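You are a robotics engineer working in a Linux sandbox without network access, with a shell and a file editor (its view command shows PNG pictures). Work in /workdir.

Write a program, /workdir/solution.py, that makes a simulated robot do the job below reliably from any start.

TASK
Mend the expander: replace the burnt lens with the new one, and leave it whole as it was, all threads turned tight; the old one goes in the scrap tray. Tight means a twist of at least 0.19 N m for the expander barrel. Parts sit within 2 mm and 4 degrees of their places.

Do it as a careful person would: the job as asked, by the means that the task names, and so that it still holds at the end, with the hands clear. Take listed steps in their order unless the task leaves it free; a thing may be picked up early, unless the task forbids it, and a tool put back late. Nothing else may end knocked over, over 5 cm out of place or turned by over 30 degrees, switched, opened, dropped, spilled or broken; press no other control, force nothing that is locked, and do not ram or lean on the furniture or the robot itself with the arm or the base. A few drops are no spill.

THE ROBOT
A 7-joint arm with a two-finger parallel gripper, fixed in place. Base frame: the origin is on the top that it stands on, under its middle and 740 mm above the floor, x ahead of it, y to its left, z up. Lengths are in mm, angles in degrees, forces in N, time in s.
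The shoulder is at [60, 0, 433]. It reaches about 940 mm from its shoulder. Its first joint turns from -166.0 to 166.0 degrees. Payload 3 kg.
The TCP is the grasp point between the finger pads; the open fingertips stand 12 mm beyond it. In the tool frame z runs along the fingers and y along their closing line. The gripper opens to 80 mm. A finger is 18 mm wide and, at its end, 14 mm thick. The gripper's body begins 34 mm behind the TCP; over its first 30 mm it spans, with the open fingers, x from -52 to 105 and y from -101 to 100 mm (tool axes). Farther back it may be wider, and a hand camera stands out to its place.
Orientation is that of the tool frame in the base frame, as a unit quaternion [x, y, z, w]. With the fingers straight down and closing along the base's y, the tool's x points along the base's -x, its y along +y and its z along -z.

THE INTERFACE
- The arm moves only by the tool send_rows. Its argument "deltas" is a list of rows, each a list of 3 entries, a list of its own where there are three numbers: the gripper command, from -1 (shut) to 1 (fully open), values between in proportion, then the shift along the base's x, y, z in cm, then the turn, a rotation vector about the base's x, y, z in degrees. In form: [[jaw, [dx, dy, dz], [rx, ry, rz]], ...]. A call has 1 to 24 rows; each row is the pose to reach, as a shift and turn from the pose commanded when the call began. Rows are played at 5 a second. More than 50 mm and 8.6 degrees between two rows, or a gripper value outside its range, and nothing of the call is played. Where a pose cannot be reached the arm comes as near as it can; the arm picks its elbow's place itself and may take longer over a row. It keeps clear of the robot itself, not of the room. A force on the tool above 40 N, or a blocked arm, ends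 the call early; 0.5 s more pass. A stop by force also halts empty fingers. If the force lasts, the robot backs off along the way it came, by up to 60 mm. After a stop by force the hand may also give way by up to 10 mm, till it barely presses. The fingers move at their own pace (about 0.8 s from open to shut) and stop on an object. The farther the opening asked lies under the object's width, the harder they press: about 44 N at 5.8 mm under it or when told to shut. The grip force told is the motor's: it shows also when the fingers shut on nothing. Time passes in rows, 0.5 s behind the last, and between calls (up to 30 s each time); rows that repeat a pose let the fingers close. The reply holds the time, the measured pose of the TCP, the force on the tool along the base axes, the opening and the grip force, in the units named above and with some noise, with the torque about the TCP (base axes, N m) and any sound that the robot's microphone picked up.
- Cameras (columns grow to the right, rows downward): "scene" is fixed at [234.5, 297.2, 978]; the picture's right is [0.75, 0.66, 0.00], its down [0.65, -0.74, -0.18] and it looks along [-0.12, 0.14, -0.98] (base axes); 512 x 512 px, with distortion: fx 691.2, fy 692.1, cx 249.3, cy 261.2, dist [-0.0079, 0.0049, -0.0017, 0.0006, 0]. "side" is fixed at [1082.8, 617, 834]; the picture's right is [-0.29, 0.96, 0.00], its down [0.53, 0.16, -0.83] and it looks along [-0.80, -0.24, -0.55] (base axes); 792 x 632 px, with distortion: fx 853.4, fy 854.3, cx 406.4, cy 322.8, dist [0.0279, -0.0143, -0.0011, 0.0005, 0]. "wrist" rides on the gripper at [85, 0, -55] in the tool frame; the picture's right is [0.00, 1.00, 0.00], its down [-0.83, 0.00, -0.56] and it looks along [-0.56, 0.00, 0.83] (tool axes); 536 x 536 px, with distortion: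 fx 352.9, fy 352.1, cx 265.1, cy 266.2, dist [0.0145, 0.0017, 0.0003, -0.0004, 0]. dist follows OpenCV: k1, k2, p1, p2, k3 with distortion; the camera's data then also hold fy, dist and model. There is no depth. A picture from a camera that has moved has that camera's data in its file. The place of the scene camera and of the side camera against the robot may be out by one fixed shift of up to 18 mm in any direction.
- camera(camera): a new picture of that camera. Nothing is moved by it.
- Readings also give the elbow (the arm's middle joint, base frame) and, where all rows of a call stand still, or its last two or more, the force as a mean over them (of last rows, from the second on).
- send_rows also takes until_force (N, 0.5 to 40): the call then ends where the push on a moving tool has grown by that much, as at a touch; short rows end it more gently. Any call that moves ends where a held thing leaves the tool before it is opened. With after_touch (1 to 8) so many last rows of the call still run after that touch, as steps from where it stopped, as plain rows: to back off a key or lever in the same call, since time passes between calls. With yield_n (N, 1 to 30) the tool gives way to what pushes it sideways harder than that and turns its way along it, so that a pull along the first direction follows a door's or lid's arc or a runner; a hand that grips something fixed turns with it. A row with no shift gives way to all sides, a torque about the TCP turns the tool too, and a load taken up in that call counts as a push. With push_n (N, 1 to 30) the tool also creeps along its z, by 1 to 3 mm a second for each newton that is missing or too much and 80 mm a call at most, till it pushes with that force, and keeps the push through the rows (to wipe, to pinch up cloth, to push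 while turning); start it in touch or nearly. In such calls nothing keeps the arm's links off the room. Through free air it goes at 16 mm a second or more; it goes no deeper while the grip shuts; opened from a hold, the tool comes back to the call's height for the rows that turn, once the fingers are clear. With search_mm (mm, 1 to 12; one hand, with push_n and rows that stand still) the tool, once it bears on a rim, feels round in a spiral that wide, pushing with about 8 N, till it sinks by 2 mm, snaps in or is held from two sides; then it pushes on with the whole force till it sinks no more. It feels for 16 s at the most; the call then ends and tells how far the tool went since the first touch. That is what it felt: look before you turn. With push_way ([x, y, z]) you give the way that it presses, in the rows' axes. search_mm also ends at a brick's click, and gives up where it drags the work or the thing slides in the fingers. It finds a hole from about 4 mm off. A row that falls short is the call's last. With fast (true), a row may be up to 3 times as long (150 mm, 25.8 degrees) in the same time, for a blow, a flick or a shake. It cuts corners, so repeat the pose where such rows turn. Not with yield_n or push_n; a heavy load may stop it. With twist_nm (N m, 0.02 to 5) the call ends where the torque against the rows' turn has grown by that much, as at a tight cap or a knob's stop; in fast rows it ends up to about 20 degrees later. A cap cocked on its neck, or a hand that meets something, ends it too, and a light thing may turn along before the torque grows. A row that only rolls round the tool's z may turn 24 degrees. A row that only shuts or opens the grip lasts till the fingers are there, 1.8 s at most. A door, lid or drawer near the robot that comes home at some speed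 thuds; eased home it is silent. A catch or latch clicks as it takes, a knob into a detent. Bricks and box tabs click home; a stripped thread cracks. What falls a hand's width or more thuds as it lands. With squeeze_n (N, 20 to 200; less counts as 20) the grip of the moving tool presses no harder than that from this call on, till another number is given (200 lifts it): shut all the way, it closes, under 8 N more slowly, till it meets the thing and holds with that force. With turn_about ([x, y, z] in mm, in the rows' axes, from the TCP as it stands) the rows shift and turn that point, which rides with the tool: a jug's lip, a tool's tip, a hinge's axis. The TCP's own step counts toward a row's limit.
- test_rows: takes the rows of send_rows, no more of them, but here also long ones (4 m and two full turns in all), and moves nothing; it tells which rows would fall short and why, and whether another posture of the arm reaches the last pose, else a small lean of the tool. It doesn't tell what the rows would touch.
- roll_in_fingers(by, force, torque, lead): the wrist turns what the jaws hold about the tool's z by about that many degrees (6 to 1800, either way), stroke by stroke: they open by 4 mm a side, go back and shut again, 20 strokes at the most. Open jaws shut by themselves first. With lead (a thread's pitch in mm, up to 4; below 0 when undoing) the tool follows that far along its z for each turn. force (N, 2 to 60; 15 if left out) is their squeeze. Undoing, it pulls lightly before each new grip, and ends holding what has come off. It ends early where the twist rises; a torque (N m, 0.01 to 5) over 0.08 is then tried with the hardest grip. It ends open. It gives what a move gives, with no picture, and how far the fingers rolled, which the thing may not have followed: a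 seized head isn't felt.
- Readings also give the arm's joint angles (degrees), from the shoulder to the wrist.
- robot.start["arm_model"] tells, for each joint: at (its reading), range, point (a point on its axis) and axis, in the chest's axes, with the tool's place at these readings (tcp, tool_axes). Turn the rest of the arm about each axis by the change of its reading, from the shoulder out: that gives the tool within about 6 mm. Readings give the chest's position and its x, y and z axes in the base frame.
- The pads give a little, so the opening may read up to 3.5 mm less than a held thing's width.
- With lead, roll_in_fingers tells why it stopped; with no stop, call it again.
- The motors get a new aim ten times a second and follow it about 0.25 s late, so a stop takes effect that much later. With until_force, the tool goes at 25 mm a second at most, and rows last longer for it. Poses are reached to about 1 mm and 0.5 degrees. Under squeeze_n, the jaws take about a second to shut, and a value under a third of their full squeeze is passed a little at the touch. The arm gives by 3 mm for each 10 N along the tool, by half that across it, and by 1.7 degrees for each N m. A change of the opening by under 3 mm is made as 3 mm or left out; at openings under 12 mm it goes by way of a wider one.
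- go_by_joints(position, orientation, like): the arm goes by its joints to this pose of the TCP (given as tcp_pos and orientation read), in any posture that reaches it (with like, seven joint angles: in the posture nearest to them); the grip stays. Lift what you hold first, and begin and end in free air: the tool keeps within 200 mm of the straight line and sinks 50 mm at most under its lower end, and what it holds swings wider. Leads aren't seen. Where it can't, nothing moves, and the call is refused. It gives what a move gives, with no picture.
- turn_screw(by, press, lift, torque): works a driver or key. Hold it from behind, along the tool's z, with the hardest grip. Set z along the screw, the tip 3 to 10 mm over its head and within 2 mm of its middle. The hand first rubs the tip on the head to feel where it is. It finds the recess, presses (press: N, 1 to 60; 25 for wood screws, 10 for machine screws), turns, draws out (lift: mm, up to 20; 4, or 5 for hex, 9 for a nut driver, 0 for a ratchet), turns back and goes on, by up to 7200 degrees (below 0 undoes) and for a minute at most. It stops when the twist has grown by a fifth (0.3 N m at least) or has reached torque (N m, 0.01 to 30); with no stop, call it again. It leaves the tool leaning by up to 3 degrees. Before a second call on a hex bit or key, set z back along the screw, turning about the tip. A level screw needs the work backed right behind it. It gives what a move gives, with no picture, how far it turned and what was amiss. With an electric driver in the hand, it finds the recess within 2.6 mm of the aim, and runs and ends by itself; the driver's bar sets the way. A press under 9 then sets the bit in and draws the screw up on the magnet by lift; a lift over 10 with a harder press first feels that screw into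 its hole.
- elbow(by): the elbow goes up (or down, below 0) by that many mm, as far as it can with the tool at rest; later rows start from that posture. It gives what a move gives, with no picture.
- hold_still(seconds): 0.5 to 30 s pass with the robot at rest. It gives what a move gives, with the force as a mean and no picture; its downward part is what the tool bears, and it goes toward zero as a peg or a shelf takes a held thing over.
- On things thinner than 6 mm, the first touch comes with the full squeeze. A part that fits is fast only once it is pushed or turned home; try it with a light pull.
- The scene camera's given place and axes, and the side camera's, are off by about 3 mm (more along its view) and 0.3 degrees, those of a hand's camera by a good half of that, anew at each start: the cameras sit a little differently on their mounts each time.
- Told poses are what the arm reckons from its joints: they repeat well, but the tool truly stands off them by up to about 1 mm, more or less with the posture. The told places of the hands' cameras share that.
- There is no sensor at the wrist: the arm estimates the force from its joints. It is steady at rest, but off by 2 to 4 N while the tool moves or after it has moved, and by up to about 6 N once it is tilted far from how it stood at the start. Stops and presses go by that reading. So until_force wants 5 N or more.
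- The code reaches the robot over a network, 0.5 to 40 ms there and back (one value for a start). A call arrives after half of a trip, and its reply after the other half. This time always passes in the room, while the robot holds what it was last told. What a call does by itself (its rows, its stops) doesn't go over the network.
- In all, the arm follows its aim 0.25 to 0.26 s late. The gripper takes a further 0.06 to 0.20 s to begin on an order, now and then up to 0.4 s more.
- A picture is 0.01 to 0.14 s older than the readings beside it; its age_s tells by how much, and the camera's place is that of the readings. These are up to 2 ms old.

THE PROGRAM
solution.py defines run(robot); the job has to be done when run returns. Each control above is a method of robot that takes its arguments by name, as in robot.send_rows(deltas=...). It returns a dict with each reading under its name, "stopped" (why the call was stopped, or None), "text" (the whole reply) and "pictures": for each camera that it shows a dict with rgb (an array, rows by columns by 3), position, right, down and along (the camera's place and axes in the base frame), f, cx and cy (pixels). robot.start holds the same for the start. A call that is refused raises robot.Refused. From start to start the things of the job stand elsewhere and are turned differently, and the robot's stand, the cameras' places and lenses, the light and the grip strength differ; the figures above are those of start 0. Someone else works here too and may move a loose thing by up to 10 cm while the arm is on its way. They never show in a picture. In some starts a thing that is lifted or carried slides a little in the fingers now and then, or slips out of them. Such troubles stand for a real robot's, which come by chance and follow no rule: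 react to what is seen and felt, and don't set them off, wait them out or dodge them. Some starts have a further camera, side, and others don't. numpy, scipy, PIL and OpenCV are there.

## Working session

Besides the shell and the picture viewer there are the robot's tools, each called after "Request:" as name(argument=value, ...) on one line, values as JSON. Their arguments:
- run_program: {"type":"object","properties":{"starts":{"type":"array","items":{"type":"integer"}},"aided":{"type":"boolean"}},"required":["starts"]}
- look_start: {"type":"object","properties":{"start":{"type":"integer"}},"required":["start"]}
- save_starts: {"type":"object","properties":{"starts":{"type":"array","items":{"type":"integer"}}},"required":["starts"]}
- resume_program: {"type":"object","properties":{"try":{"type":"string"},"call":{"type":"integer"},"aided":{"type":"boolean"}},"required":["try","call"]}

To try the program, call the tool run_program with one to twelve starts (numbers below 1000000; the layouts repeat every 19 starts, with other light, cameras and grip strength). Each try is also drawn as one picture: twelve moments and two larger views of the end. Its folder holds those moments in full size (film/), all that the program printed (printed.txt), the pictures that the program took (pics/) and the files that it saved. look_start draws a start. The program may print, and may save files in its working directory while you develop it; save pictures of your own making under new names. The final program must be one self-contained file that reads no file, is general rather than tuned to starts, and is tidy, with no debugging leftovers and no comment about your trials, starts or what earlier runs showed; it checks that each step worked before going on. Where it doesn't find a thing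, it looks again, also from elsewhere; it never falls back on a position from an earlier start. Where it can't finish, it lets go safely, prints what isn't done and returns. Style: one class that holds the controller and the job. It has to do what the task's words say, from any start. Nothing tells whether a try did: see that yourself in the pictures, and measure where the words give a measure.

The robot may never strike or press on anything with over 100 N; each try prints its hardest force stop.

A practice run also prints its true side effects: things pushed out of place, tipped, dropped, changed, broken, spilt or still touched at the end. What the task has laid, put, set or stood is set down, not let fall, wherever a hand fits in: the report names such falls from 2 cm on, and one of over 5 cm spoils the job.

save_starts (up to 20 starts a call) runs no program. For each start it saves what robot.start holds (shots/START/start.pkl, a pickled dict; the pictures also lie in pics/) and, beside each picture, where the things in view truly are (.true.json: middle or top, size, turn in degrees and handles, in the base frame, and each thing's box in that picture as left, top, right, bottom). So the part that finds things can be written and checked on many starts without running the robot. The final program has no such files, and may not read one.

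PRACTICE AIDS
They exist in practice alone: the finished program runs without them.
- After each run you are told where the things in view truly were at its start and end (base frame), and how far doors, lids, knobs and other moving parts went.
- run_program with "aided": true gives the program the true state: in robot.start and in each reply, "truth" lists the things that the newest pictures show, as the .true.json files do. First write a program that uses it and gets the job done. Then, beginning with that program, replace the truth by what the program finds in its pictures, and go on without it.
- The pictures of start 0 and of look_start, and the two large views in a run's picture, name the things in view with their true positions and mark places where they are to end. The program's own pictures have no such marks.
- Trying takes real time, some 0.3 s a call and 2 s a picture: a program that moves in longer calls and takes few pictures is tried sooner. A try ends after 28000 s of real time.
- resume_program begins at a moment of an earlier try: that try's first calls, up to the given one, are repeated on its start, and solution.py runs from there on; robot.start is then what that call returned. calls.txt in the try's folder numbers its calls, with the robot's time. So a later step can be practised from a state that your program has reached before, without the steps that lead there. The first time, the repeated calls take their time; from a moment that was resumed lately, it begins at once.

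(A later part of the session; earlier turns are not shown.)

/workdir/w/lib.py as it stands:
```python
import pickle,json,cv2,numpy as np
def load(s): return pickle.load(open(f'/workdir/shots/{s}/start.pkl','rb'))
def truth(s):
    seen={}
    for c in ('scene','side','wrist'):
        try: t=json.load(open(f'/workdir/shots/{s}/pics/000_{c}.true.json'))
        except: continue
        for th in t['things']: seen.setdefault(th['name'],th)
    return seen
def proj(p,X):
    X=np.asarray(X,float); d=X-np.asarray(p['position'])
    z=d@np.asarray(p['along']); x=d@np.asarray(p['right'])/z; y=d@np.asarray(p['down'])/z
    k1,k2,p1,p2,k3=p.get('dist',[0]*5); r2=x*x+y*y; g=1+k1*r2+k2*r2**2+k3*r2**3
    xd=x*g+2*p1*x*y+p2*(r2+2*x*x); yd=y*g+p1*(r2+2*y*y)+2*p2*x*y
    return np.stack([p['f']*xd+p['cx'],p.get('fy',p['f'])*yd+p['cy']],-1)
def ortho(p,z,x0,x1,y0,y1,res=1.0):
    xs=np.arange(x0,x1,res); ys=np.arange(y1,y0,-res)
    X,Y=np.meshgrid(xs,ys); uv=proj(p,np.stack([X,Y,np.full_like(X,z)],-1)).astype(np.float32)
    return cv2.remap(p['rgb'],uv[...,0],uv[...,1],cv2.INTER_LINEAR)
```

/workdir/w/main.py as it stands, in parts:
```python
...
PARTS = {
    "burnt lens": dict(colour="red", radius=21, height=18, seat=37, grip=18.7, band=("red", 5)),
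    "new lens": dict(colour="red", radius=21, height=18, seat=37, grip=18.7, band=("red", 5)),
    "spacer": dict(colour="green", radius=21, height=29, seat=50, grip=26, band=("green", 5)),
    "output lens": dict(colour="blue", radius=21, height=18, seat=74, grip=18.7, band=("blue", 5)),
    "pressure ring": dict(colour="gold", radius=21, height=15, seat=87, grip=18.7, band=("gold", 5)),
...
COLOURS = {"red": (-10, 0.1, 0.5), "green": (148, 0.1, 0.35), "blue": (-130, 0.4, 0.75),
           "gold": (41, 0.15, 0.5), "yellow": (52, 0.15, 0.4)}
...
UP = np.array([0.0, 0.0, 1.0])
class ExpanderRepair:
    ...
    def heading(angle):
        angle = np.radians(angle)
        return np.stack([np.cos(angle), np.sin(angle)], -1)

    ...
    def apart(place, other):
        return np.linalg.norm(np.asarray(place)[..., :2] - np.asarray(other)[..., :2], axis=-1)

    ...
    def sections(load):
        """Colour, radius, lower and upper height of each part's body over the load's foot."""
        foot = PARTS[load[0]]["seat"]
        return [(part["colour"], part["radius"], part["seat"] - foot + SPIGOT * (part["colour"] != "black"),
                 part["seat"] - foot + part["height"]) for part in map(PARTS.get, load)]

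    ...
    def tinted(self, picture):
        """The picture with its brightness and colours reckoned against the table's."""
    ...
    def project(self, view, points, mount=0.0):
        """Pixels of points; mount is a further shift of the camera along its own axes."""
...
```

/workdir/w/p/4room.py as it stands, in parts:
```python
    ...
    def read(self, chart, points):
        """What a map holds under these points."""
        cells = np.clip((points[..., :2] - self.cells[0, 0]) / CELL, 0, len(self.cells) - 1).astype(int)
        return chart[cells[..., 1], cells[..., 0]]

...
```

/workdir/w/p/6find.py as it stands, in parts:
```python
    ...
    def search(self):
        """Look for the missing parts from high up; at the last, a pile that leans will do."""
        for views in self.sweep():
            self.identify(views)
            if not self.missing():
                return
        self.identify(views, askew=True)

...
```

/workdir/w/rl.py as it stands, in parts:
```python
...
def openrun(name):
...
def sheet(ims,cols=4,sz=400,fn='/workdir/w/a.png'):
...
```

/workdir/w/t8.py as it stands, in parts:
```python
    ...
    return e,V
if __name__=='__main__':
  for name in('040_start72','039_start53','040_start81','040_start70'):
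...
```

Request:
run_program(starts=[0,1,2,3,4,5,7,9,12,13,15,16], aided=true)

```text
start 0: the program ran to its end; ended at 219 s after 135 calls; force stops 0; side effects: none; picture: runs/052_start0/film.png
truly, at the start (base frame, mm): new lens middle [234.0, 335.0, 9.0], turned 35.0 degrees; output lens middle [94.0, 302.0, 83.0], turned 45.0 degrees; pressure ring middle [94.0, 302.0, 95.0], turned 45.0 degrees; expander barrel middle [94.0, 302.0, 69.0], turned 45.0 degrees; exp scrap top [122.0, 473.0, 4.0], turned 52.0 degrees
truly, at the end (base frame, mm): new lens middle [234.0, 335.0, 9.0], turned 35.0 degrees; spacer tube middle [-5.0, 343.0, 21.0], turned 51.0 degrees; output lens middle [-64.0, 388.0, 19.0], turned 61.0 degrees; pressure ring middle [-64.0, 388.0, 8.0], turned 61.0 degrees; expander barrel middle [213.0, 188.0, 39.0], turned -12.0 degrees; burnt lens middle [94.0, 302.0, 46.0], turned 45.0 degrees; exp scrap top [122.0, 473.0, 4.0], turned 52.0 degrees; expander leaflet middle [-66.0, 603.0, 133.0], turned 42.0 degrees; scrap tray middle [122.0, 473.0, 13.0], turned 52.0 degrees; slotted post middle [267.0, 631.0, 55.0], turned 43.0 degrees
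  ! 97 send 148  ['heard: thud']
spacer [-5.0, 343.0, 21.0] 90; output lens [-64.0, 388.0, 19.0] 180; pressure ring [-64.0, 388.0, 8.0] 180;

start 1: the program ran to its end; ended at 144 s after 89 calls; force stops 0; side effects: exp barrel on the floor; picture: runs/052_start1/film.png
truly, at the start (base frame, mm): new lens middle [30.0, -475.0, 9.0], turned 64.0 degrees; output lens middle [97.0, -280.0, 83.0], turned -90.0 degrees; pressure ring middle [97.0, -280.0, 95.0], turned -90.0 degrees; expander barrel middle [97.0, -280.0, 69.0], turned -90.0 degrees; exp scrap top [163.0, -451.0, 4.0], turned -103.0 degrees; scrap tray middle [163.0, -451.0, 13.0], turned -103.0 degrees; slotted post middle [207.0, -635.0, 55.0], turned -92.0 degrees; guard roof middle [62.0, -670.0, 16.0], turned -90.0 degrees; beam dump middle [207.0, -725.0, 18.0], turned -90.0 degrees
truly, at the end (base frame, mm): new lens middle [30.0, -475.0, 9.0], turned 64.0 degrees; spacer tube middle [97.0, -280.0, 65.0], turned -90.0 degrees; output lens middle [97.0, -280.0, 83.0], turned -90.0 degrees; pressure ring middle [97.0, -280.0, 95.0], turned -90.0 degrees; expander barrel middle [-672.0, -174.0, -713.0], turned -79.0 degrees; burnt lens middle [97.0, -280.0, 46.0], turned -90.0 degrees; exp scrap top [163.0, -451.0, 4.0], turned -103.0 degrees; expander leaflet middle [396.0, -194.0, 133.0], turned -93.0 degrees; scrap tray middle [163.0, -451.0, 13.0], turned -103.0 degrees
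  ! 79 send 180  ['heard: thud, thud, thud']
barrel [-672.0, -174.0, -713.0] 90;

start 2: the program ran to its end; ended at 206 s after 128 calls; force stops 0; side effects: none; picture: runs/052_start2/film.png
truly, at the start (base frame, mm): new lens middle [262.0, -25.0, 9.0], turned 94.0 degrees; output lens middle [280.0, 47.0, 83.0], turned 0.0 degrees; pressure ring middle [280.0, 47.0, 95.0], turned 0.0 degrees; expander barrel middle [280.0, 47.0, 69.0], turned 0.0 degrees; exp scrap top [495.0, 92.0, 4.0], turned -2.0 degrees; scrap tray middle [495.0, 92.0, 13.0], turned -2.0 degrees; slotted post middle [635.0, 157.0, 55.0], turned -2.0 degrees; guard roof middle [670.0, 12.0, 16.0], turned 0.0 degrees; beam dump middle [725.0, 157.0, 18.0], turned 0.0 degrees
truly, at the end (base frame, mm): new lens middle [262.0, -25.0, 9.0], turned 94.0 degrees; spacer tube middle [360.0, 5.0, 21.0], turned 72.0 degrees; output lens middle [382.0, -3.0, 21.0], turned 71.0 degrees; pressure ring middle [596.0, 46.0, 13.0], turned -8.0 degrees; expander barrel middle [368.0, -112.0, 39.0], turned 7.0 degrees; burnt lens middle [280.0, 47.0, 46.0], turned 0.0 degrees; exp scrap top [495.0, 93.0, 4.0], turned -1.0 degrees; scrap tray middle [495.0, 93.0, 13.0], turned -1.0 degrees; slotted post middle [635.0, 157.0, 55.0], turned -2.0 degrees; guard roof middle [671.0, 12.0, 16.0], turned 0.0 degrees; expander leaflet middle [165.0, 327.0, 133.0], turned -12.0 degrees
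  ! 96 send 149  ['heard: thud']
spacer [360.0, 5.0, 21.0] 90; output lens [382.0, -3.0, 21.0] 90; pressure ring [596.0, 46.0, 13.0] 0; the hand has no room to turn

start 3: the program ran to its end; ended at 146 s after 89 calls; force stops 0; side effects: none; picture: runs/052_start3/film.png
truly, at the start (base frame, mm): new lens middle [297.0, -6.0, 9.0], turned 123.0 degrees; output lens middle [280.0, 147.0, 83.0], turned 0.0 degrees; pressure ring middle [280.0, 147.0, 95.0], turned 0.0 degrees; expander barrel middle [280.0, 147.0, 69.0], turned 0.0 degrees; exp scrap top [411.0, 175.0, 4.0], turned -78.0 degrees; expander leaflet middle [303.0, 429.0, 133.0], turned 12.0 degrees; scrap tray middle [411.0, 175.0, 13.0], turned -78.0 degrees
truly, at the end (base frame, mm): new lens middle [297.0, -6.0, 9.0], turned 123.0 degrees; spacer tube middle [280.0, 147.0, 65.0], turned 0.0 degrees; output lens middle [280.0, 147.0, 83.0], turned 0.0 degrees; pressure ring middle [280.0, 147.0, 95.0], turned 0.0 degrees; expander barrel middle [127.0, 67.0, 27.0], turned -162.0 degrees; burnt lens middle [280.0, 147.0, 46.0], turned 0.0 degrees; exp scrap top [461.0, 271.0, 4.0], turned -89.0 degrees; expander leaflet middle [303.0, 429.0, 133.0], turned 12.0 degrees; scrap tray middle [461.0, 271.0, 13.0], turned -89.0 degrees; slotted post middle [635.0, 257.0, 55.0], turned -2.0 degrees
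barrel [127.0, 67.0, 27.0] 90;

start 4: the program ran to its end; ended at 205 s after 127 calls; force stops 0; side effects: exp ring on the floor; picture: runs/052_start4/film.png
truly, at the start (base frame, mm): new lens middle [180.0, -280.0, 9.0], turned 153.0 degrees; output lens middle [97.0, -280.0, 83.0], turned -90.0 degrees; pressure ring middle [97.0, -280.0, 95.0], turned -90.0 degrees; expander barrel middle [97.0, -280.0, 69.0], turned -90.0 degrees; exp scrap top [175.0, -489.0, 4.0], turned -88.0 degrees; scrap tray middle [175.0, -489.0, 13.0], turned -88.0 degrees; slotted post middle [207.0, -635.0, 55.0], turned -92.0 degrees; expander leaflet middle [364.0, -250.0, 133.0], turned -95.0 degrees
truly, at the end (base frame, mm): new lens middle [180.0, -280.0, 9.0], turned 153.0 degrees; spacer tube middle [70.0, -373.0, 15.0], turned 59.0 degrees; output lens middle [109.0, -484.0, 21.0], turned 122.0 degrees; pressure ring middle [-1883.0, -937.0, -719.0], turned -17.0 degrees; expander barrel middle [-40.0, -304.0, 39.0], turned -83.0 degrees; burnt lens middle [97.0, -280.0, 46.0], turned -90.0 degrees; exp scrap top [175.0, -489.0, 4.0], turned -88.0 degrees; scrap tray middle [175.0, -489.0, 13.0], turned -88.0 degrees; slotted post middle [207.0, -635.0, 55.0], turned -92.0 degrees; guard roof middle [62.0, -670.0, 16.0], turned -90.0 degrees; beam dump middle [207.0, -725.0, 18.0], turned -90.0 degrees; expander leaflet middle [364.0, -250.0, 133.0], turned -95.0 degrees
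  ! 97 send 148  is at the shoulder); short by 9.0 mm and 1.0 degrees)', 'heard: thud']
  ! 98 hold 148  ['heard: thud']
spacer [70.0, -373.0, 15.0] 180; output lens [109.0, -484.0, 21.0] 90; pressure ring [-1883.0, -937.0, -719.0] 90;

start 5: the program ran to its end; ended at 258 s after 167 calls; force stops 0; side effects: none; picture: runs/052_start5/film.png
truly, at the start (base frame, mm): new lens middle [64.0, 331.0, 9.0], turned -2.0 degrees; output lens middle [129.0, 267.0, 83.0], turned 45.0 degrees; pressure ring middle [129.0, 267.0, 95.0], turned 45.0 degrees; expander barrel middle [129.0, 267.0, 69.0], turned 45.0 degrees; exp scrap top [282.0, 204.0, 4.0], turned -112.0 degrees; slotted post middle [303.0, 595.0, 55.0], turned 43.0 degrees; expander leaflet middle [-78.0, 444.0, 133.0], turned 54.0 degrees; beam dump middle [366.0, 659.0, 18.0], turned 45.0 degrees; guard roof middle [430.0, 518.0, 16.0], turned 45.0 degrees; scrap tray middle [282.0, 204.0, 13.0], turned -112.0 degrees
truly, at the end (base frame, mm): new lens middle [64.0, 331.0, 9.0], turned -2.0 degrees; spacer tube middle [351.0, 258.0, 21.0], turned 60.0 degrees; output lens middle [368.0, 248.0, 21.0], turned 60.0 degrees; pressure ring middle [378.0, 243.0, 21.0], turned 61.0 degrees; expander barrel middle [236.0, 356.0, 39.0], turned -8.0 degrees; burnt lens middle [129.0, 267.0, 46.0], turned 45.0 degrees; exp scrap top [282.0, 202.0, 4.0], turned -114.0 degrees; scrap tray middle [282.0, 202.0, 13.0], turned -114.0 degrees; guard roof middle [430.0, 518.0, 16.0], turned 45.0 degrees; slotted post middle [303.0, 595.0, 55.0], turned 43.0 degrees; beam dump middle [366.0, 659.0, 18.0], turned 45.0 degrees
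  ! 128 send 148  ['heard: thud']
spacer [351.0, 258.0, 21.0] 90; output lens [368.0, 248.0, 21.0] 90; pressure ring [378.0, 243.0, 21.0] 90;

start 7: the program ran to its end; ended at 242 s after 147 calls; force stops 0; side effects: none; picture: runs/052_start7/film.png
truly, at the start (base frame, mm): new lens middle [347.0, -17.0, 9.0], turned 150.0 degrees; output lens middle [280.0, 97.0, 83.0], turned 0.0 degrees; pressure ring middle [280.0, 97.0, 95.0], turned 0.0 degrees; expander barrel middle [280.0, 97.0, 69.0], turned 0.0 degrees; exp scrap top [419.0, 124.0, 4.0], turned 118.0 degrees; scrap tray middle [419.0, 124.0, 13.0], turned 118.0 degrees; slotted post middle [635.0, 207.0, 55.0], turned -2.0 degrees; expander leaflet middle [304.0, 388.0, 133.0], turned 1.0 degrees; guard roof middle [670.0, 62.0, 16.0], turned 0.0 degrees; beam dump middle [725.0, 207.0, 18.0], turned 0.0 degrees
truly, at the end (base frame, mm): new lens middle [347.0, -17.0, 9.0], turned 150.0 degrees; spacer tube middle [356.0, 99.0, 21.0], turned 68.0 degrees; output lens middle [373.0, 92.0, 21.0], turned 68.0 degrees; pressure ring middle [384.0, 87.0, 21.0], turned 68.0 degrees; expander barrel middle [476.0, -77.0, 39.0], turned -59.0 degrees; burnt lens middle [280.0, 97.0, 46.0], turned 0.0 degrees; exp scrap top [448.0, 134.0, 4.0], turned 115.0 degrees; scrap tray middle [448.0, 134.0, 13.0], turned 115.0 degrees; slotted post middle [635.0, 207.0, 55.0], turned -2.0 degrees; expander leaflet middle [304.0, 388.0, 133.0], turned 1.0 degrees; guard roof middle [670.0, 62.0, 16.0], turned 0.0 degrees; beam dump middle [725.0, 207.0, 18.0], turned 0.0 degrees
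  ! 103 send 147  s at the shoulder); short by 18.0 mm and 0.0 degrees)', 'heard: thud']
spacer [356.0, 99.0, 21.0] 90; output lens [373.0, 92.0, 21.0] 90; pressure ring [384.0, 87.0, 21.0] 90;

start 9: the program ran to its end; ended at 229 s after 135 calls; force stops 0; side effects: none; picture: runs/052_start9/film.png
truly, at the start (base frame, mm): new lens middle [261.0, 327.0, 9.0], turned 105.0 degrees; output lens middle [94.0, 302.0, 83.0], turned 45.0 degrees; pressure ring middle [94.0, 302.0, 95.0], turned 45.0 degrees; expander barrel middle [94.0, 302.0, 69.0], turned 45.0 degrees; exp scrap top [178.0, 454.0, 4.0], turned 27.0 degrees; guard roof middle [394.0, 553.0, 16.0], turned 45.0 degrees; scrap tray middle [178.0, 454.0, 13.0], turned 27.0 degrees; slotted post middle [267.0, 631.0, 55.0], turned 43.0 degrees; knurled nut middle [569.0, 586.0, 15.0], turned 45.0 degrees
truly, at the end (base frame, mm): new lens middle [261.0, 327.0, 9.0], turned 105.0 degrees; spacer tube middle [190.0, 312.0, 15.0], turned 45.0 degrees; output lens middle [190.0, 312.0, 33.0], turned 45.0 degrees; pressure ring middle [191.0, 312.0, 45.0], turned 45.0 degrees; expander barrel middle [223.0, 188.0, 39.0], turned 26.0 degrees; burnt lens middle [94.0, 302.0, 46.0], turned 45.0 degrees; exp scrap top [178.0, 454.0, 4.0], turned 27.0 degrees; scrap tray middle [178.0, 454.0, 13.0], turned 27.0 degrees; slotted post middle [267.0, 631.0, 55.0], turned 43.0 degrees; guard roof middle [394.0, 553.0, 16.0], turned 45.0 degrees; expander leaflet middle [-140.0, 460.0, 133.0], turned 42.0 degrees; beam dump middle [331.0, 694.0, 18.0], turned 45.0 degrees
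  ! 96 send 148  ['heard: thud']
spacer [190.0, 312.0, 15.0] 0; output lens [190.0, 312.0, 33.0] 0; pressure ring [191.0, 312.0, 45.0] 0;

start 12: the program ran to its end; ended at 198 s after 122 calls; force stops 0; side effects: none; picture: runs/052_start12/film.png
truly, at the start (base frame, mm): new lens middle [49.0, 349.0, 9.0], turned -9.0 degrees; output lens middle [153.0, 330.0, 83.0], turned 90.0 degrees; pressure ring middle [153.0, 330.0, 95.0], turned 90.0 degrees; expander barrel middle [153.0, 330.0, 69.0], turned 90.0 degrees; exp scrap top [129.0, 543.0, 4.0], turned 88.0 degrees; scrap tray middle [129.0, 543.0, 13.0], turned 88.0 degrees; slotted post middle [43.0, 685.0, 55.0], turned 88.0 degrees; guard roof middle [188.0, 720.0, 16.0], turned 90.0 degrees; expander leaflet middle [-131.0, 447.0, 133.0], turned 99.0 degrees
truly, at the end (base frame, mm): new lens middle [49.0, 349.0, 9.0], turned -9.0 degrees; spacer tube middle [196.0, 420.0, 15.0], turned -127.0 degrees; output lens middle [155.0, 459.0, 9.0], turned 175.0 degrees; pressure ring middle [158.0, 616.0, 8.0], turned -144.0 degrees; expander barrel middle [284.0, 284.0, 39.0], turned -176.0 degrees; burnt lens middle [153.0, 329.0, 46.0], turned 90.0 degrees; exp scrap top [126.0, 539.0, 4.0], turned 85.0 degrees; scrap tray middle [126.0, 539.0, 13.0], turned 85.0 degrees; slotted post middle [43.0, 685.0, 55.0], turned 88.0 degrees; expander leaflet middle [-131.0, 447.0, 133.0], turned 99.0 degrees; guard roof middle [188.0, 720.0, 16.0], turned 90.0 degrees; beam dump middle [43.0, 775.0, 18.0], turned 90.0 degrees; knurled nut middle [288.0, 867.0, 15.0], turned 90.0 degrees
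spacer [196.0, 420.0, 15.0] 180; output lens [155.0, 459.0, 9.0] 0; pressure ring [158.0, 616.0, 8.0] 0; the hand has no room to turn

start 13: the program ran to its end; ended at 168 s after 100 calls; force stops 0; side effects: none; picture: runs/052_start13/film.png
truly, at the start (base frame, mm): new lens middle [441.0, -29.0, 9.0], turned 178.0 degrees; output lens middle [280.0, 47.0, 83.0], turned 0.0 degrees; pressure ring middle [280.0, 47.0, 95.0], turned 0.0 degrees; expander barrel middle [280.0, 47.0, 69.0], turned 0.0 degrees; exp scrap top [401.0, 124.0, 4.0], turned -67.0 degrees; slotted post middle [635.0, 157.0, 55.0], turned -2.0 degrees; scrap tray middle [401.0, 124.0, 13.0], turned -67.0 degrees; expander leaflet middle [409.0, 341.0, 133.0], turned 6.0 degrees; guard roof middle [670.0, 12.0, 16.0], turned 0.0 degrees; beam dump middle [725.0, 157.0, 18.0], turned 0.0 degrees
truly, at the end (base frame, mm): new lens middle [441.0, -29.0, 9.0], turned 178.0 degrees; spacer tube middle [280.0, 48.0, 65.0], turned 0.0 degrees; output lens middle [280.0, 47.0, 83.0], turned 0.0 degrees; pressure ring middle [280.0, 47.0, 95.0], turned 0.0 degrees; expander barrel middle [355.0, -30.0, 27.0], turned -49.0 degrees; burnt lens middle [280.0, 48.0, 46.0], turned 0.0 degrees; exp scrap top [401.0, 124.0, 4.0], turned -67.0 degrees; scrap tray middle [401.0, 124.0, 13.0], turned -67.0 degrees; guard roof middle [670.0, 12.0, 16.0], turned 0.0 degrees; slotted post middle [635.0, 157.0, 55.0], turned -2.0 degrees; expander leaflet middle [409.0, 341.0, 133.0], turned 6.0 degrees; beam dump middle [725.0, 157.0, 18.0], turned 0.0 degrees
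barrel [355.0, -30.0, 27.0] 90;

start 15: the program ran to its end; ended at 172 s after 120 calls; force stops 0; side effects: exp barrel on the floor; picture: runs/052_start15/film.png
truly, at the start (base frame, mm): new lens middle [384.0, 212.0, 9.0], turned -87.0 degrees; output lens middle [200.0, 196.0, 83.0], turned 45.0 degrees; pressure ring middle [200.0, 196.0, 95.0], turned 45.0 degrees; expander barrel middle [200.0, 196.0, 69.0], turned 45.0 degrees; exp scrap top [305.0, 326.0, 4.0], turned -137.0 degrees; expander leaflet middle [61.0, 472.0, 133.0], turned 44.0 degrees; scrap tray middle [305.0, 326.0, 13.0], turned -137.0 degrees; slotted post middle [373.0, 525.0, 55.0], turned 43.0 degrees
truly, at the end (base frame, mm): new lens middle [384.0, 212.0, 9.0], turned -87.0 degrees; spacer tube middle [200.0, 196.0, 65.0], turned 45.0 degrees; output lens middle [200.0, 196.0, 83.0], turned 45.0 degrees; pressure ring middle [200.0, 196.0, 95.0], turned 45.0 degrees; expander barrel middle [504.0, -62.0, -701.0], turned 62.0 degrees; burnt lens middle [200.0, 196.0, 46.0], turned 45.0 degrees; exp scrap top [305.0, 326.0, 4.0], turned -137.0 degrees; expander leaflet middle [61.0, 472.0, 133.0], turned 44.0 degrees; scrap tray middle [305.0, 326.0, 13.0], turned -137.0 degrees; slotted post middle [373.0, 525.0, 55.0], turned 43.0 degrees
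  ! 110 send 180  ['heard: thud, thud, thud']
barrel [504.0, -62.0, -701.0] 180;

start 16: the program ran to its end; ended at 219 s after 135 calls; force stops 0; side effects: none; picture: runs/052_start16/film.png
truly, at the start (base frame, mm): new lens middle [27.0, -398.0, 9.0], turned -161.0 degrees; output lens middle [97.0, -280.0, 83.0], turned -90.0 degrees; pressure ring middle [97.0, -280.0, 95.0], turned -90.0 degrees; expander barrel middle [97.0, -280.0, 69.0], turned -90.0 degrees; exp scrap top [188.0, -436.0, 4.0], turned -84.0 degrees; expander leaflet middle [381.0, -274.0, 133.0], turned -84.0 degrees; scrap tray middle [188.0, -436.0, 13.0], turned -84.0 degrees; slotted post middle [207.0, -635.0, 55.0], turned -92.0 degrees
truly, at the end (base frame, mm): new lens middle [27.0, -398.0, 9.0], turned -161.0 degrees; spacer tube middle [39.0, -347.0, 15.0], turned -90.0 degrees; output lens middle [39.0, -347.0, 33.0], turned -90.0 degrees; pressure ring middle [39.0, -347.0, 45.0], turned -90.0 degrees; expander barrel middle [-28.0, -219.0, 39.0], turned -63.0 degrees; burnt lens middle [97.0, -280.0, 46.0], turned -90.0 degrees; exp scrap top [188.0, -436.0, 4.0], turned -84.0 degrees; scrap tray middle [188.0, -436.0, 13.0], turned -84.0 degrees; slotted post middle [207.0, -635.0, 55.0], turned -92.0 degrees; expander leaflet middle [381.0, -274.0, 133.0], turned -84.0 degrees; guard roof middle [62.0, -670.0, 16.0], turned -90.0 degrees; beam dump middle [207.0, -725.0, 18.0], turned -90.0 degrees
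  ! 97 send 147  s at the shoulder); short by 22.0 mm and 1.0 degrees)', 'heard: thud']
spacer [39.0, -347.0, 15.0] 0; output lens [39.0, -347.0, 33.0] 0; pressure ring [39.0, -347.0, 45.0] 0;
```

```bash
cd /workdir/w; cat > t10.py <<'E'
from rl import *
import re
ims=[]
for s in (0,2,4,5,7,12,13,3):
    r=f'052_start{s}'; e,P=openrun(r)
    tr=open(f'/workdir/runs/{r}/trace.txt').read()
    n=int(re.search(r'swept (\d+)',tr).group(1)); ims.append((f'{s} sweep',P[n-2]['rgb']))
    for m in list(re.finditer(r'examined (\D+) (\d+)',tr))[:2]:
        n=int(m.group(2)); ims.append((f'{s} {m.group(1)}',P[n-2]['rgb']))
sheet(ims,cols=6,sz=310)
E
python3 t10.py
```

```text
(no output)
```

View /workdir/w/a.png

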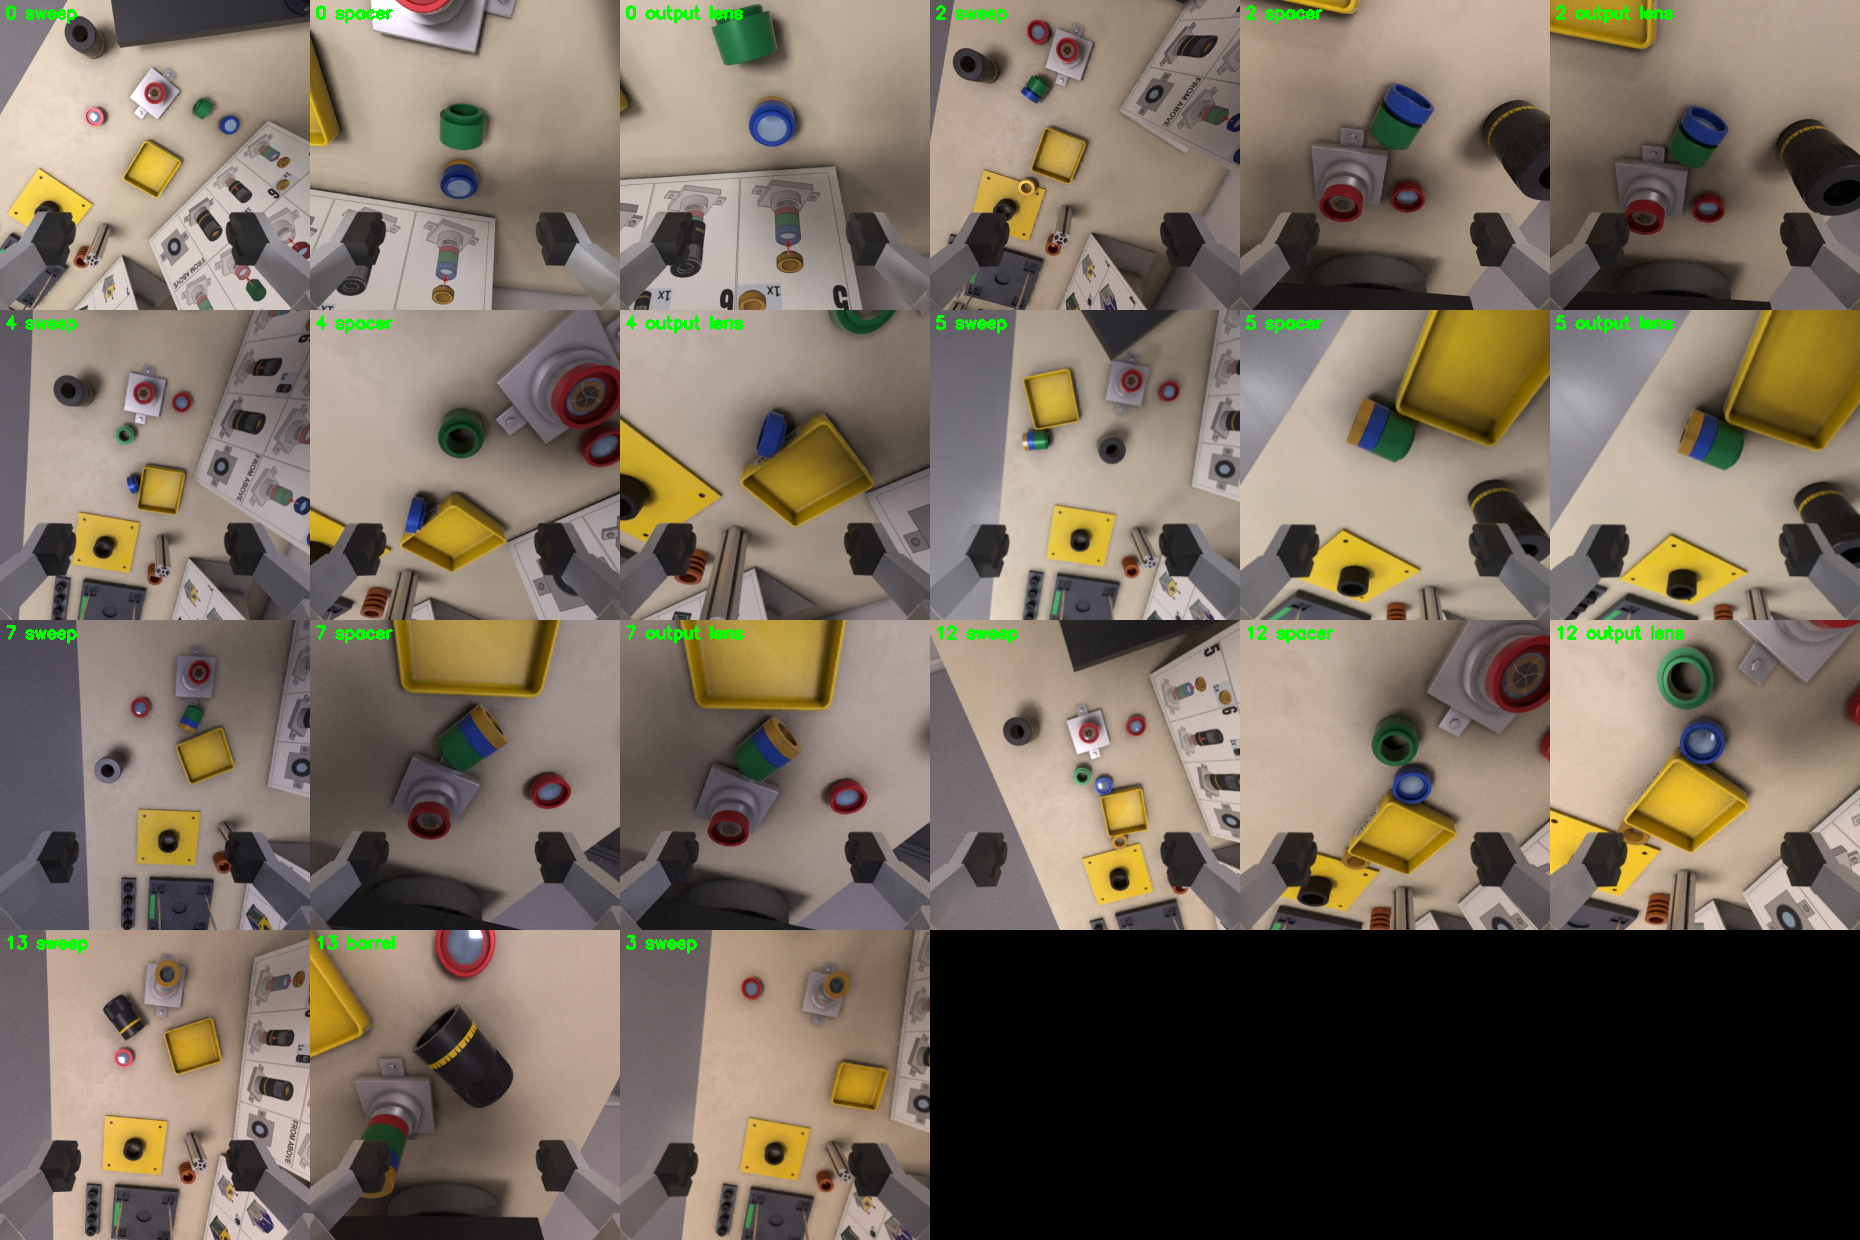

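```bash
cd /workdir/w; cat > att.py <<'E'
from rl import *
import re,time
from scipy.optimize import least_squares
NM = {'spacer': 'spacer tube', 'output lens': 'output lens', 'pressure ring': 'pressure ring', 'burnt lens': 'burnt lens', 'barrel': 'expander barrel', 'new lens': 'new lens'}
def patch(self, view, colour, place):
    mask = (view[colour] > 0.5) & ((colour != "gold") | (np.angle(view["chroma"], deg=True) < HUE))
    mask = cv2.morphologyEx(mask.astype(np.uint8), cv2.MORPH_OPEN, np.ones((3, 3), np.uint8))
    hulls = [cv2.convexHull(c)[:, 0] for c in cv2.findContours(mask, cv2.RETR_EXTERNAL, cv2.CHAIN_APPROX_SIMPLE)[0]]
    pixel = self.project(view, place)
    return max(hulls, key=lambda h: cv2.contourArea(h) ** 0.5 - self.apart(h, pixel).mean(), default=np.zeros((1, 2)))
HUE=47
def attitude(self, views, part, place):
    colour, radius, low, high = self.sections((part,))[0]
    ways, rim = self.heading(np.arange(0, 360, 10)), self.heading(np.arange(0, 360, 8))
    shape = np.vstack([np.c_[size * rim, np.full(len(rim), z - (low + high) / 2)] for size, z in ((radius, low), (radius, high), (radius - 4, 0))])
    extents = np.concatenate([(patch(self, view, colour, place) @ ways.T).max(0) for view in views])
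    def turn(pose): return Rotation.from_rotvec(np.r_[pose[3:], 0], degrees=True)
    def misses(pose, sign):
        points = pose[:3] + turn(pose).apply(sign * shape)
        return np.r_[np.concatenate([(self.project(view, points) @ ways.T).max(0) for view in views]) - extents, [points[:, 2].min()] * W]
    fits = [(least_squares(misses, np.r_[place, tilt * self.heading(way)], loss="cauchy", f_scale=1.5, args=(sign,), ftol=1e-3), sign) for sign in (1, -1) for tilt, way in ((0, 0), (70, 0), (70, 90), (70, 180), (70, 270))]
    best, sign = min(fits, key=lambda f: f[0].cost)
    other = min(f[0].cost for f in fits if (f[1] * turn(f[0].x).apply(UP)) @ (sign * turn(best.x).apply(UP)) < 0)
    return best.x[:3], sign * turn(best.x).apply(UP), (abs(best.fun) < 2.5).mean(), best.cost, other, best.fun[-1]
W=4
if __name__=='__main__':
  for s in (0,2,4,5,7,9,12,13,16):
    r=f'052_start{s}'; e,P=openrun(r); tr=open(f'/workdir/runs/{r}/trace.txt').read()
    for m in re.finditer(r'examined (\D+) (\d+)',tr):
        part,n=m.group(1),int(m.group(2)); views=[e.tinted(P[k]) for k in (n-6,n-4,n-2,n)]; T=P[n]['truth'][NM[part]]; t=time.time()
        mid,ax,sh,c,o,lo=attitude(e,views,part,np.r_[np.array(T['centre'][:2])+[8,-8],20])
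        cen=mid-ax*(2.5 if part!='barrel' else 0)
        print(s,part[:8],'true',T['centre'][2],T['tilt'],'| err',(cen-T['centre']).round(1),'tilt %.0f az %.0f (yaw %.0f) share %.2f cost %.0f/%.0f low %.1f t%.1f'%(np.degrees(np.arccos(ax[2])),np.degrees(np.arctan2(ax[1],ax[0])),T['yaw'],sh,c,o,lo,time.time()-t))
E
python3 att.py
```

```text
0 spacer true 21.0 90 | err [-0.6  1.1 -2.2] tilt 88 az 141 (yaw 51) share 0.75 cost 132/177 low -2.5 t1.1
0 output l true 19.0 180 | err [-1.2  2.8 -1.1] tilt 157 az -73 (yaw 61) share 0.97 cost 53/62 low 1.6 t1.4
0 pressure true 8.0 180 | err [ -2.8  12.6 -47.1] tilt 72 az -159 (yaw 61) share 0.28 cost 760/769 low -59.8 t0.9
2 spacer true 21.0 90 | err [-1.8 -0.  -0.8] tilt 99 az -15 (yaw 72) share 0.57 cost 202/229 low -2.9 t1.1
2 output l true 21.0 90 | err [-1.2 -0.3 -1.8] tilt 92 az -18 (yaw 71) share 0.78 cost 141/167 low -2.1 t0.9
4 spacer true 15.0 180 | err [ 1.2 -1.  -1. ] tilt 163 az -41 (yaw 59) share 0.73 cost 188/192 low -5.9 t0.8
4 output l true 21.0 90 | err [ 1.  -0.9 -3.6] tilt 93 az -149 (yaw 122) share 0.61 cost 203/227 low -4.0 t0.9
5 spacer true 21.0 90 | err [ 0.6 -0.  -2.5] tilt 95 az -25 (yaw 60) share 0.49 cost 299/312 low -3.6 t0.7
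5 output l true 21.0 90 | err [ 0.7  0.5 -4.8] tilt 92 az -18 (yaw 60) share 0.45 cost 338/340 low -5.1 t0.6
5 pressure true 21.0 90 | err [ 3.1 -1.7 -2.7] tilt 82 az 151 (yaw 61) share 0.59 cost 260/260 low -2.8 t0.8
7 spacer true 21.0 90 | err [-0.1  0.3 -2.4] tilt 91 az -22 (yaw 68) share 0.55 cost 255/274 low -2.6 t0.7
7 output l true 21.0 90 | err [-2.1  0.  -2.5] tilt 107 az -17 (yaw 68) share 0.45 cost 304/320 low -4.2 t0.8
7 pressure true 21.0 90 | err [ 5.7 -1.5 -0. ] tilt 87 az 158 (yaw 68) share 0.61 cost 299/327 low -0.1 t0.9
9 spacer true 15.0 0 | err [  5.3  -5.1 -84.3] tilt 81 az -87 (yaw 45) share 0.09 cost 1144/1148 low -91.6 t0.5
9 output l true 33.0 0 | err [  1.1   8.2 -11.7] tilt 85 az -147 (yaw 45) share 0.22 cost 907/929 low 0.0 t0.4
9 pressure true 45.0 0 | err [ 0.2  0.2 -1. ] tilt 5 az 134 (yaw 45) share 0.87 cost 127/128 low 35.2 t0.8
12 spacer true 15.0 180 | err [-0.   1.  -1.4] tilt 165 az 118 (yaw -127) share 0.72 cost 181/185 low -6.0 t0.6
12 output l true 9.0 0 | err [-0.2  1.8  5.9] tilt 157 az -72 (yaw 175) share 0.84 cost 97/110 low -1.7 t0.9
13 barrel true 27.0 90 | err [-0.7  1.1  0.4] tilt 89 az 42 (yaw -49) share 0.34 cost 987/987 low -0.9 t0.6
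16 spacer true 15.0 0 | err [-6.2  5.5  9.3] tilt 109 az -180 (yaw -90) share 0.09 cost 1310/1317 low -0.2 t0.5
16 output l true 33.0 0 | err [ 14.5   3.9 -78.1] tilt 114 az -175 (yaw -90) share 0.17 cost 1061/1080 low -67.9 t0.8
16 pressure true 45.0 0 | err [ 0.5 -0.5 -0.7] tilt 4 az -8 (yaw -90) share 0.82 cost 193/194 low 35.5 t0.6
```

```bash
cd /workdir/w; cat > att2.py <<'E'
from att import *
import att
ims=[]
for s,part in ((4,'spacer'),(12,'output lens'),(5,'output lens'),(13,'barrel')):
    r=f'052_start{s}'; e,P=openrun(r); tr=open(f'/workdir/runs/{r}/trace.txt').read()
    n=int(re.search(r'examined %s (\d+)'%part,tr).group(1)); views=[e.tinted(P[k]) for k in (n-6,n-4,n-2,n)]; T=P[n]['truth'][NM[part]]
    place=np.r_[np.array(T['centre'][:2]),20]; mid,ax,*_=attitude(e,views,part,place); col,rad,lo,hi=e.sections((part,))[0]; print(s,e.mount)
    R_=Rotation.align_vectors([ax],[UP])[0]; rim=e.heading(np.arange(0,360,6))
    for v in views:
        c=e.project(v,mid).astype(int); h=70 if part!='barrel' else 120; im=np.pad(v['rgb'],((h,h),(h,h),(0,0)))[c[1]:c[1]+2*h,c[0]:c[0]+2*h]; k=360/(2*h); im=cv2.resize(im,(360,360),interpolation=cv2.INTER_CUBIC)
        f=lambda p:np.round((p-c+h+0.5)*k-0.5).astype(np.int32)
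        cv2.polylines(im,[f(patch(e,v,col,place))],True,(255,255,255),1)
        for rr,z in ((rad,lo),(rad,hi),(rad-4,0)): cv2.polylines(im,[f(e.project(v,mid+R_.apply(np.c_[rr*rim,np.full(len(rim),z-(lo+hi)/2)])))],True,(255,0,0),1)
        ims.append((s,im))
sheet(ims,cols=4,sz=360)
E
python3 att2.py
```

```text
4 [ 1.99 -1.32 -1.62]
12 [-0.2   0.27  1.42]
5 [-0.08 -1.28 -1.49]
13 [ 0.05 -0.32 -3.88]
```

View /workdir/w/a.png

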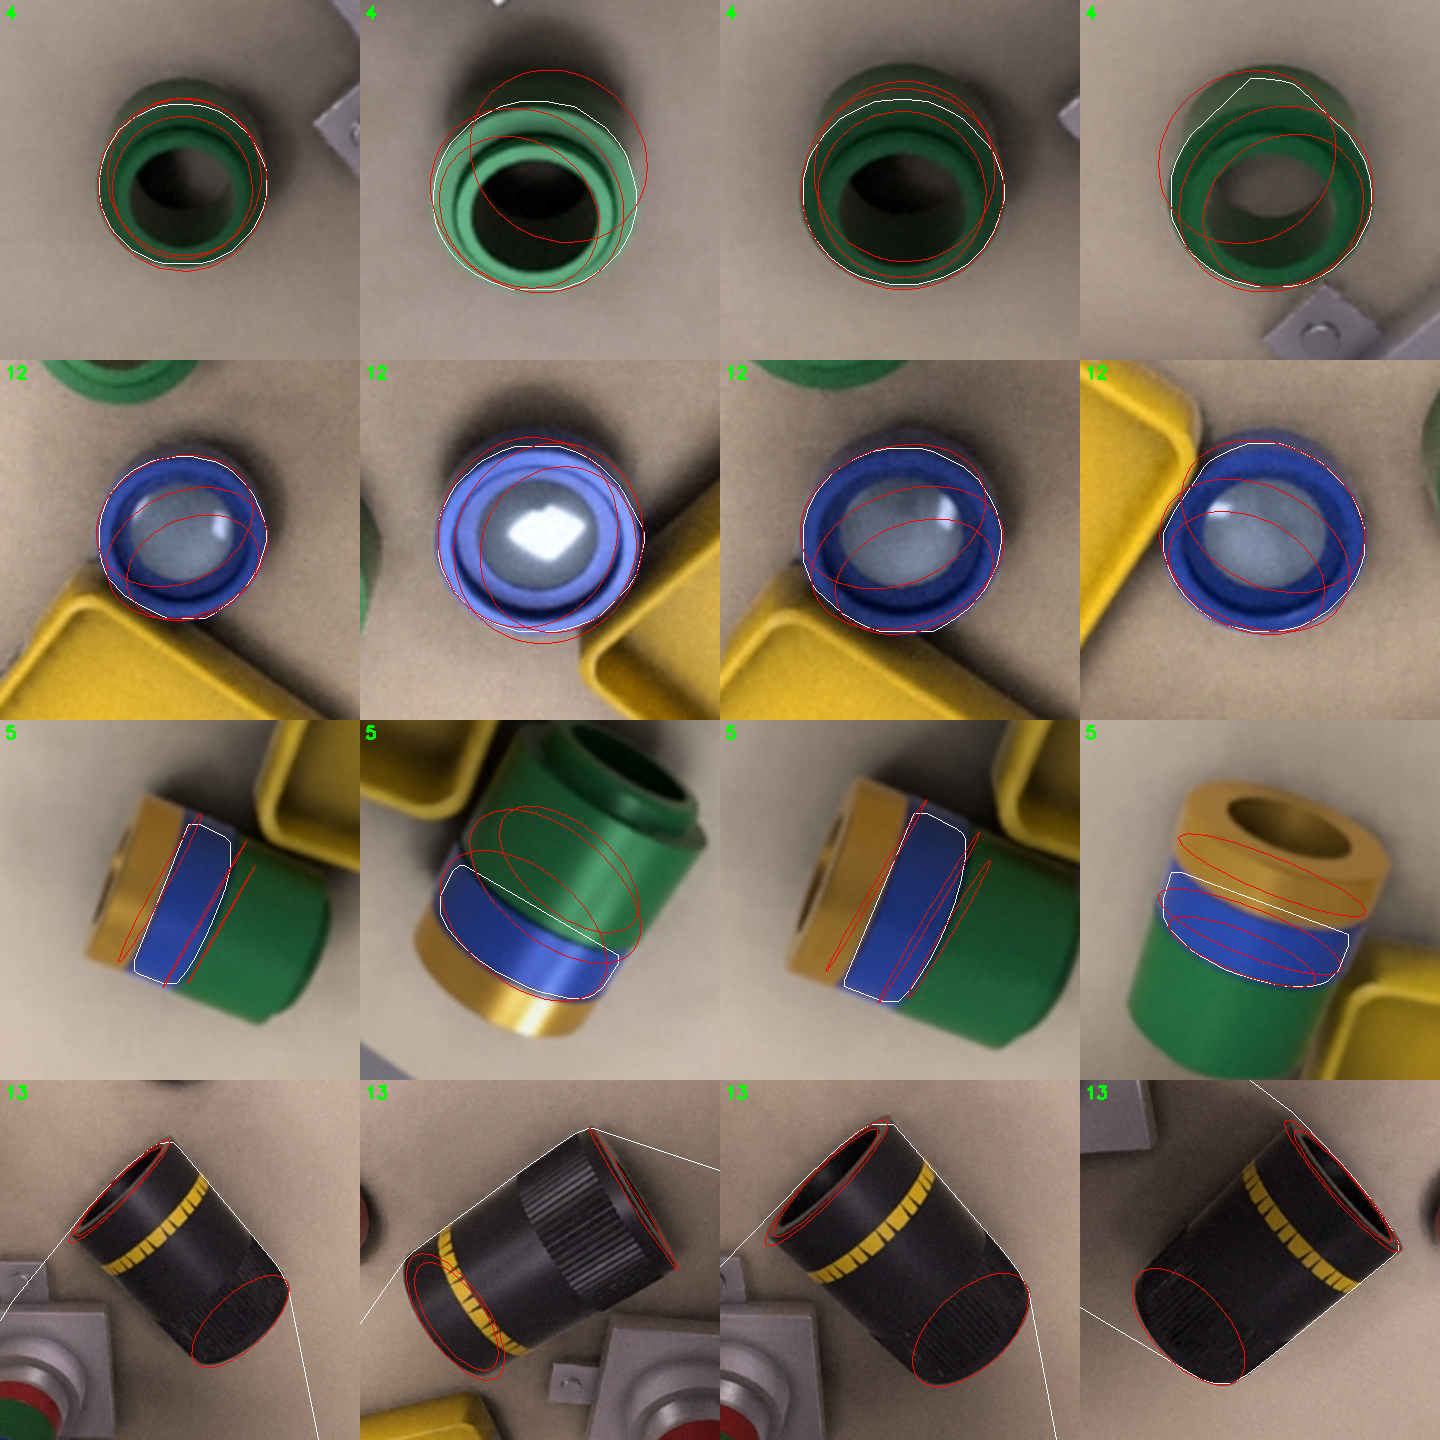

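```bash
cd /workdir/w; cat > t10.py <<'E'
from att import *
import colorsys
ims=[]
for s,part in ((4,'spacer'),(12,'output lens'),(7,'output lens'),(5,'pressure ring')):
    r=f'052_start{s}'; e,P=openrun(r); tr=open(f'/workdir/runs/{r}/trace.txt').read()
    n=int(re.search(r'examined %s (\d+)'%part,tr).group(1)); T=P[n]['truth'][NM[part]]; col=PARTS[part]['colour']
    for k in (n-4,n-2,n):
        v=e.tinted(P[k]); c=e.project(v,np.array(T['centre'])).astype(int); h=90
        cut=lambda im:np.pad(im,((h,h),(h,h))+((0,0),)*(im.ndim-2))[c[1]:c[1]+2*h,c[0]:c[0]+2*h]
        t=v['chroma']*np.exp(-1j*np.radians(COLOURS[col][0])); val=t.real-abs(t.imag)
        lv=np.digitize(val,[0.0,0.05,0.1,0.2,0.3,0.4]); pal=np.array([[0,0,0],[60,60,60],[0,0,255],[0,255,255],[0,255,0],[255,255,0],[255,0,0]],np.uint8)
        ims+=[(s,cut(v['rgb'])),('',cut(pal[lv]))]
sheet(ims,cols=6,sz=260)
# hue of ring against tray
for s in (0,5,7,9,16):
    r=f'052_start{s}'; e,P=openrun(r); n=max(P); v=e.tinted(P[n-2]); T=P[n]['truth']; c=e.project(v,np.array(T['pressure ring']['centre'])); yy,xx=np.mgrid[:536,:536]
    m=(v['gold']>0.5); near=np.hypot(xx-c[0],yy-c[1])<38; a=np.angle(v['chroma'],deg=True)
    v2=e.tinted(P[sorted(P)[1]]); c2=e.project(v2,np.array(T['exp scrap']['top'])); m2=(v2['gold']>0.5)&(np.hypot(xx-c2[0],yy-c2[1])<50)
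    print(s,'ring',np.percentile(a[m&near],[5,50,95]),'tray',np.percentile(np.angle(v2['chroma'],deg=True)[m2],[5,50,95]) if m2.any() else '')
E
python3 t10.py
```

```text
0 ring [36.03 37.2  38.73] tray [48.34 52.18 53.31]
5 ring [38.64 42.16 44.08] tray [49.19 52.51 53.39]
7 ring [39.27 42.46 45.93] tray [49.08 52.18 53.56]
9 ring [40.51 42.56 46.33] tray [47.66 51.82 52.93]
16 ring [40.17 42.73 48.63] tray [47.99 51.64 52.73]
```

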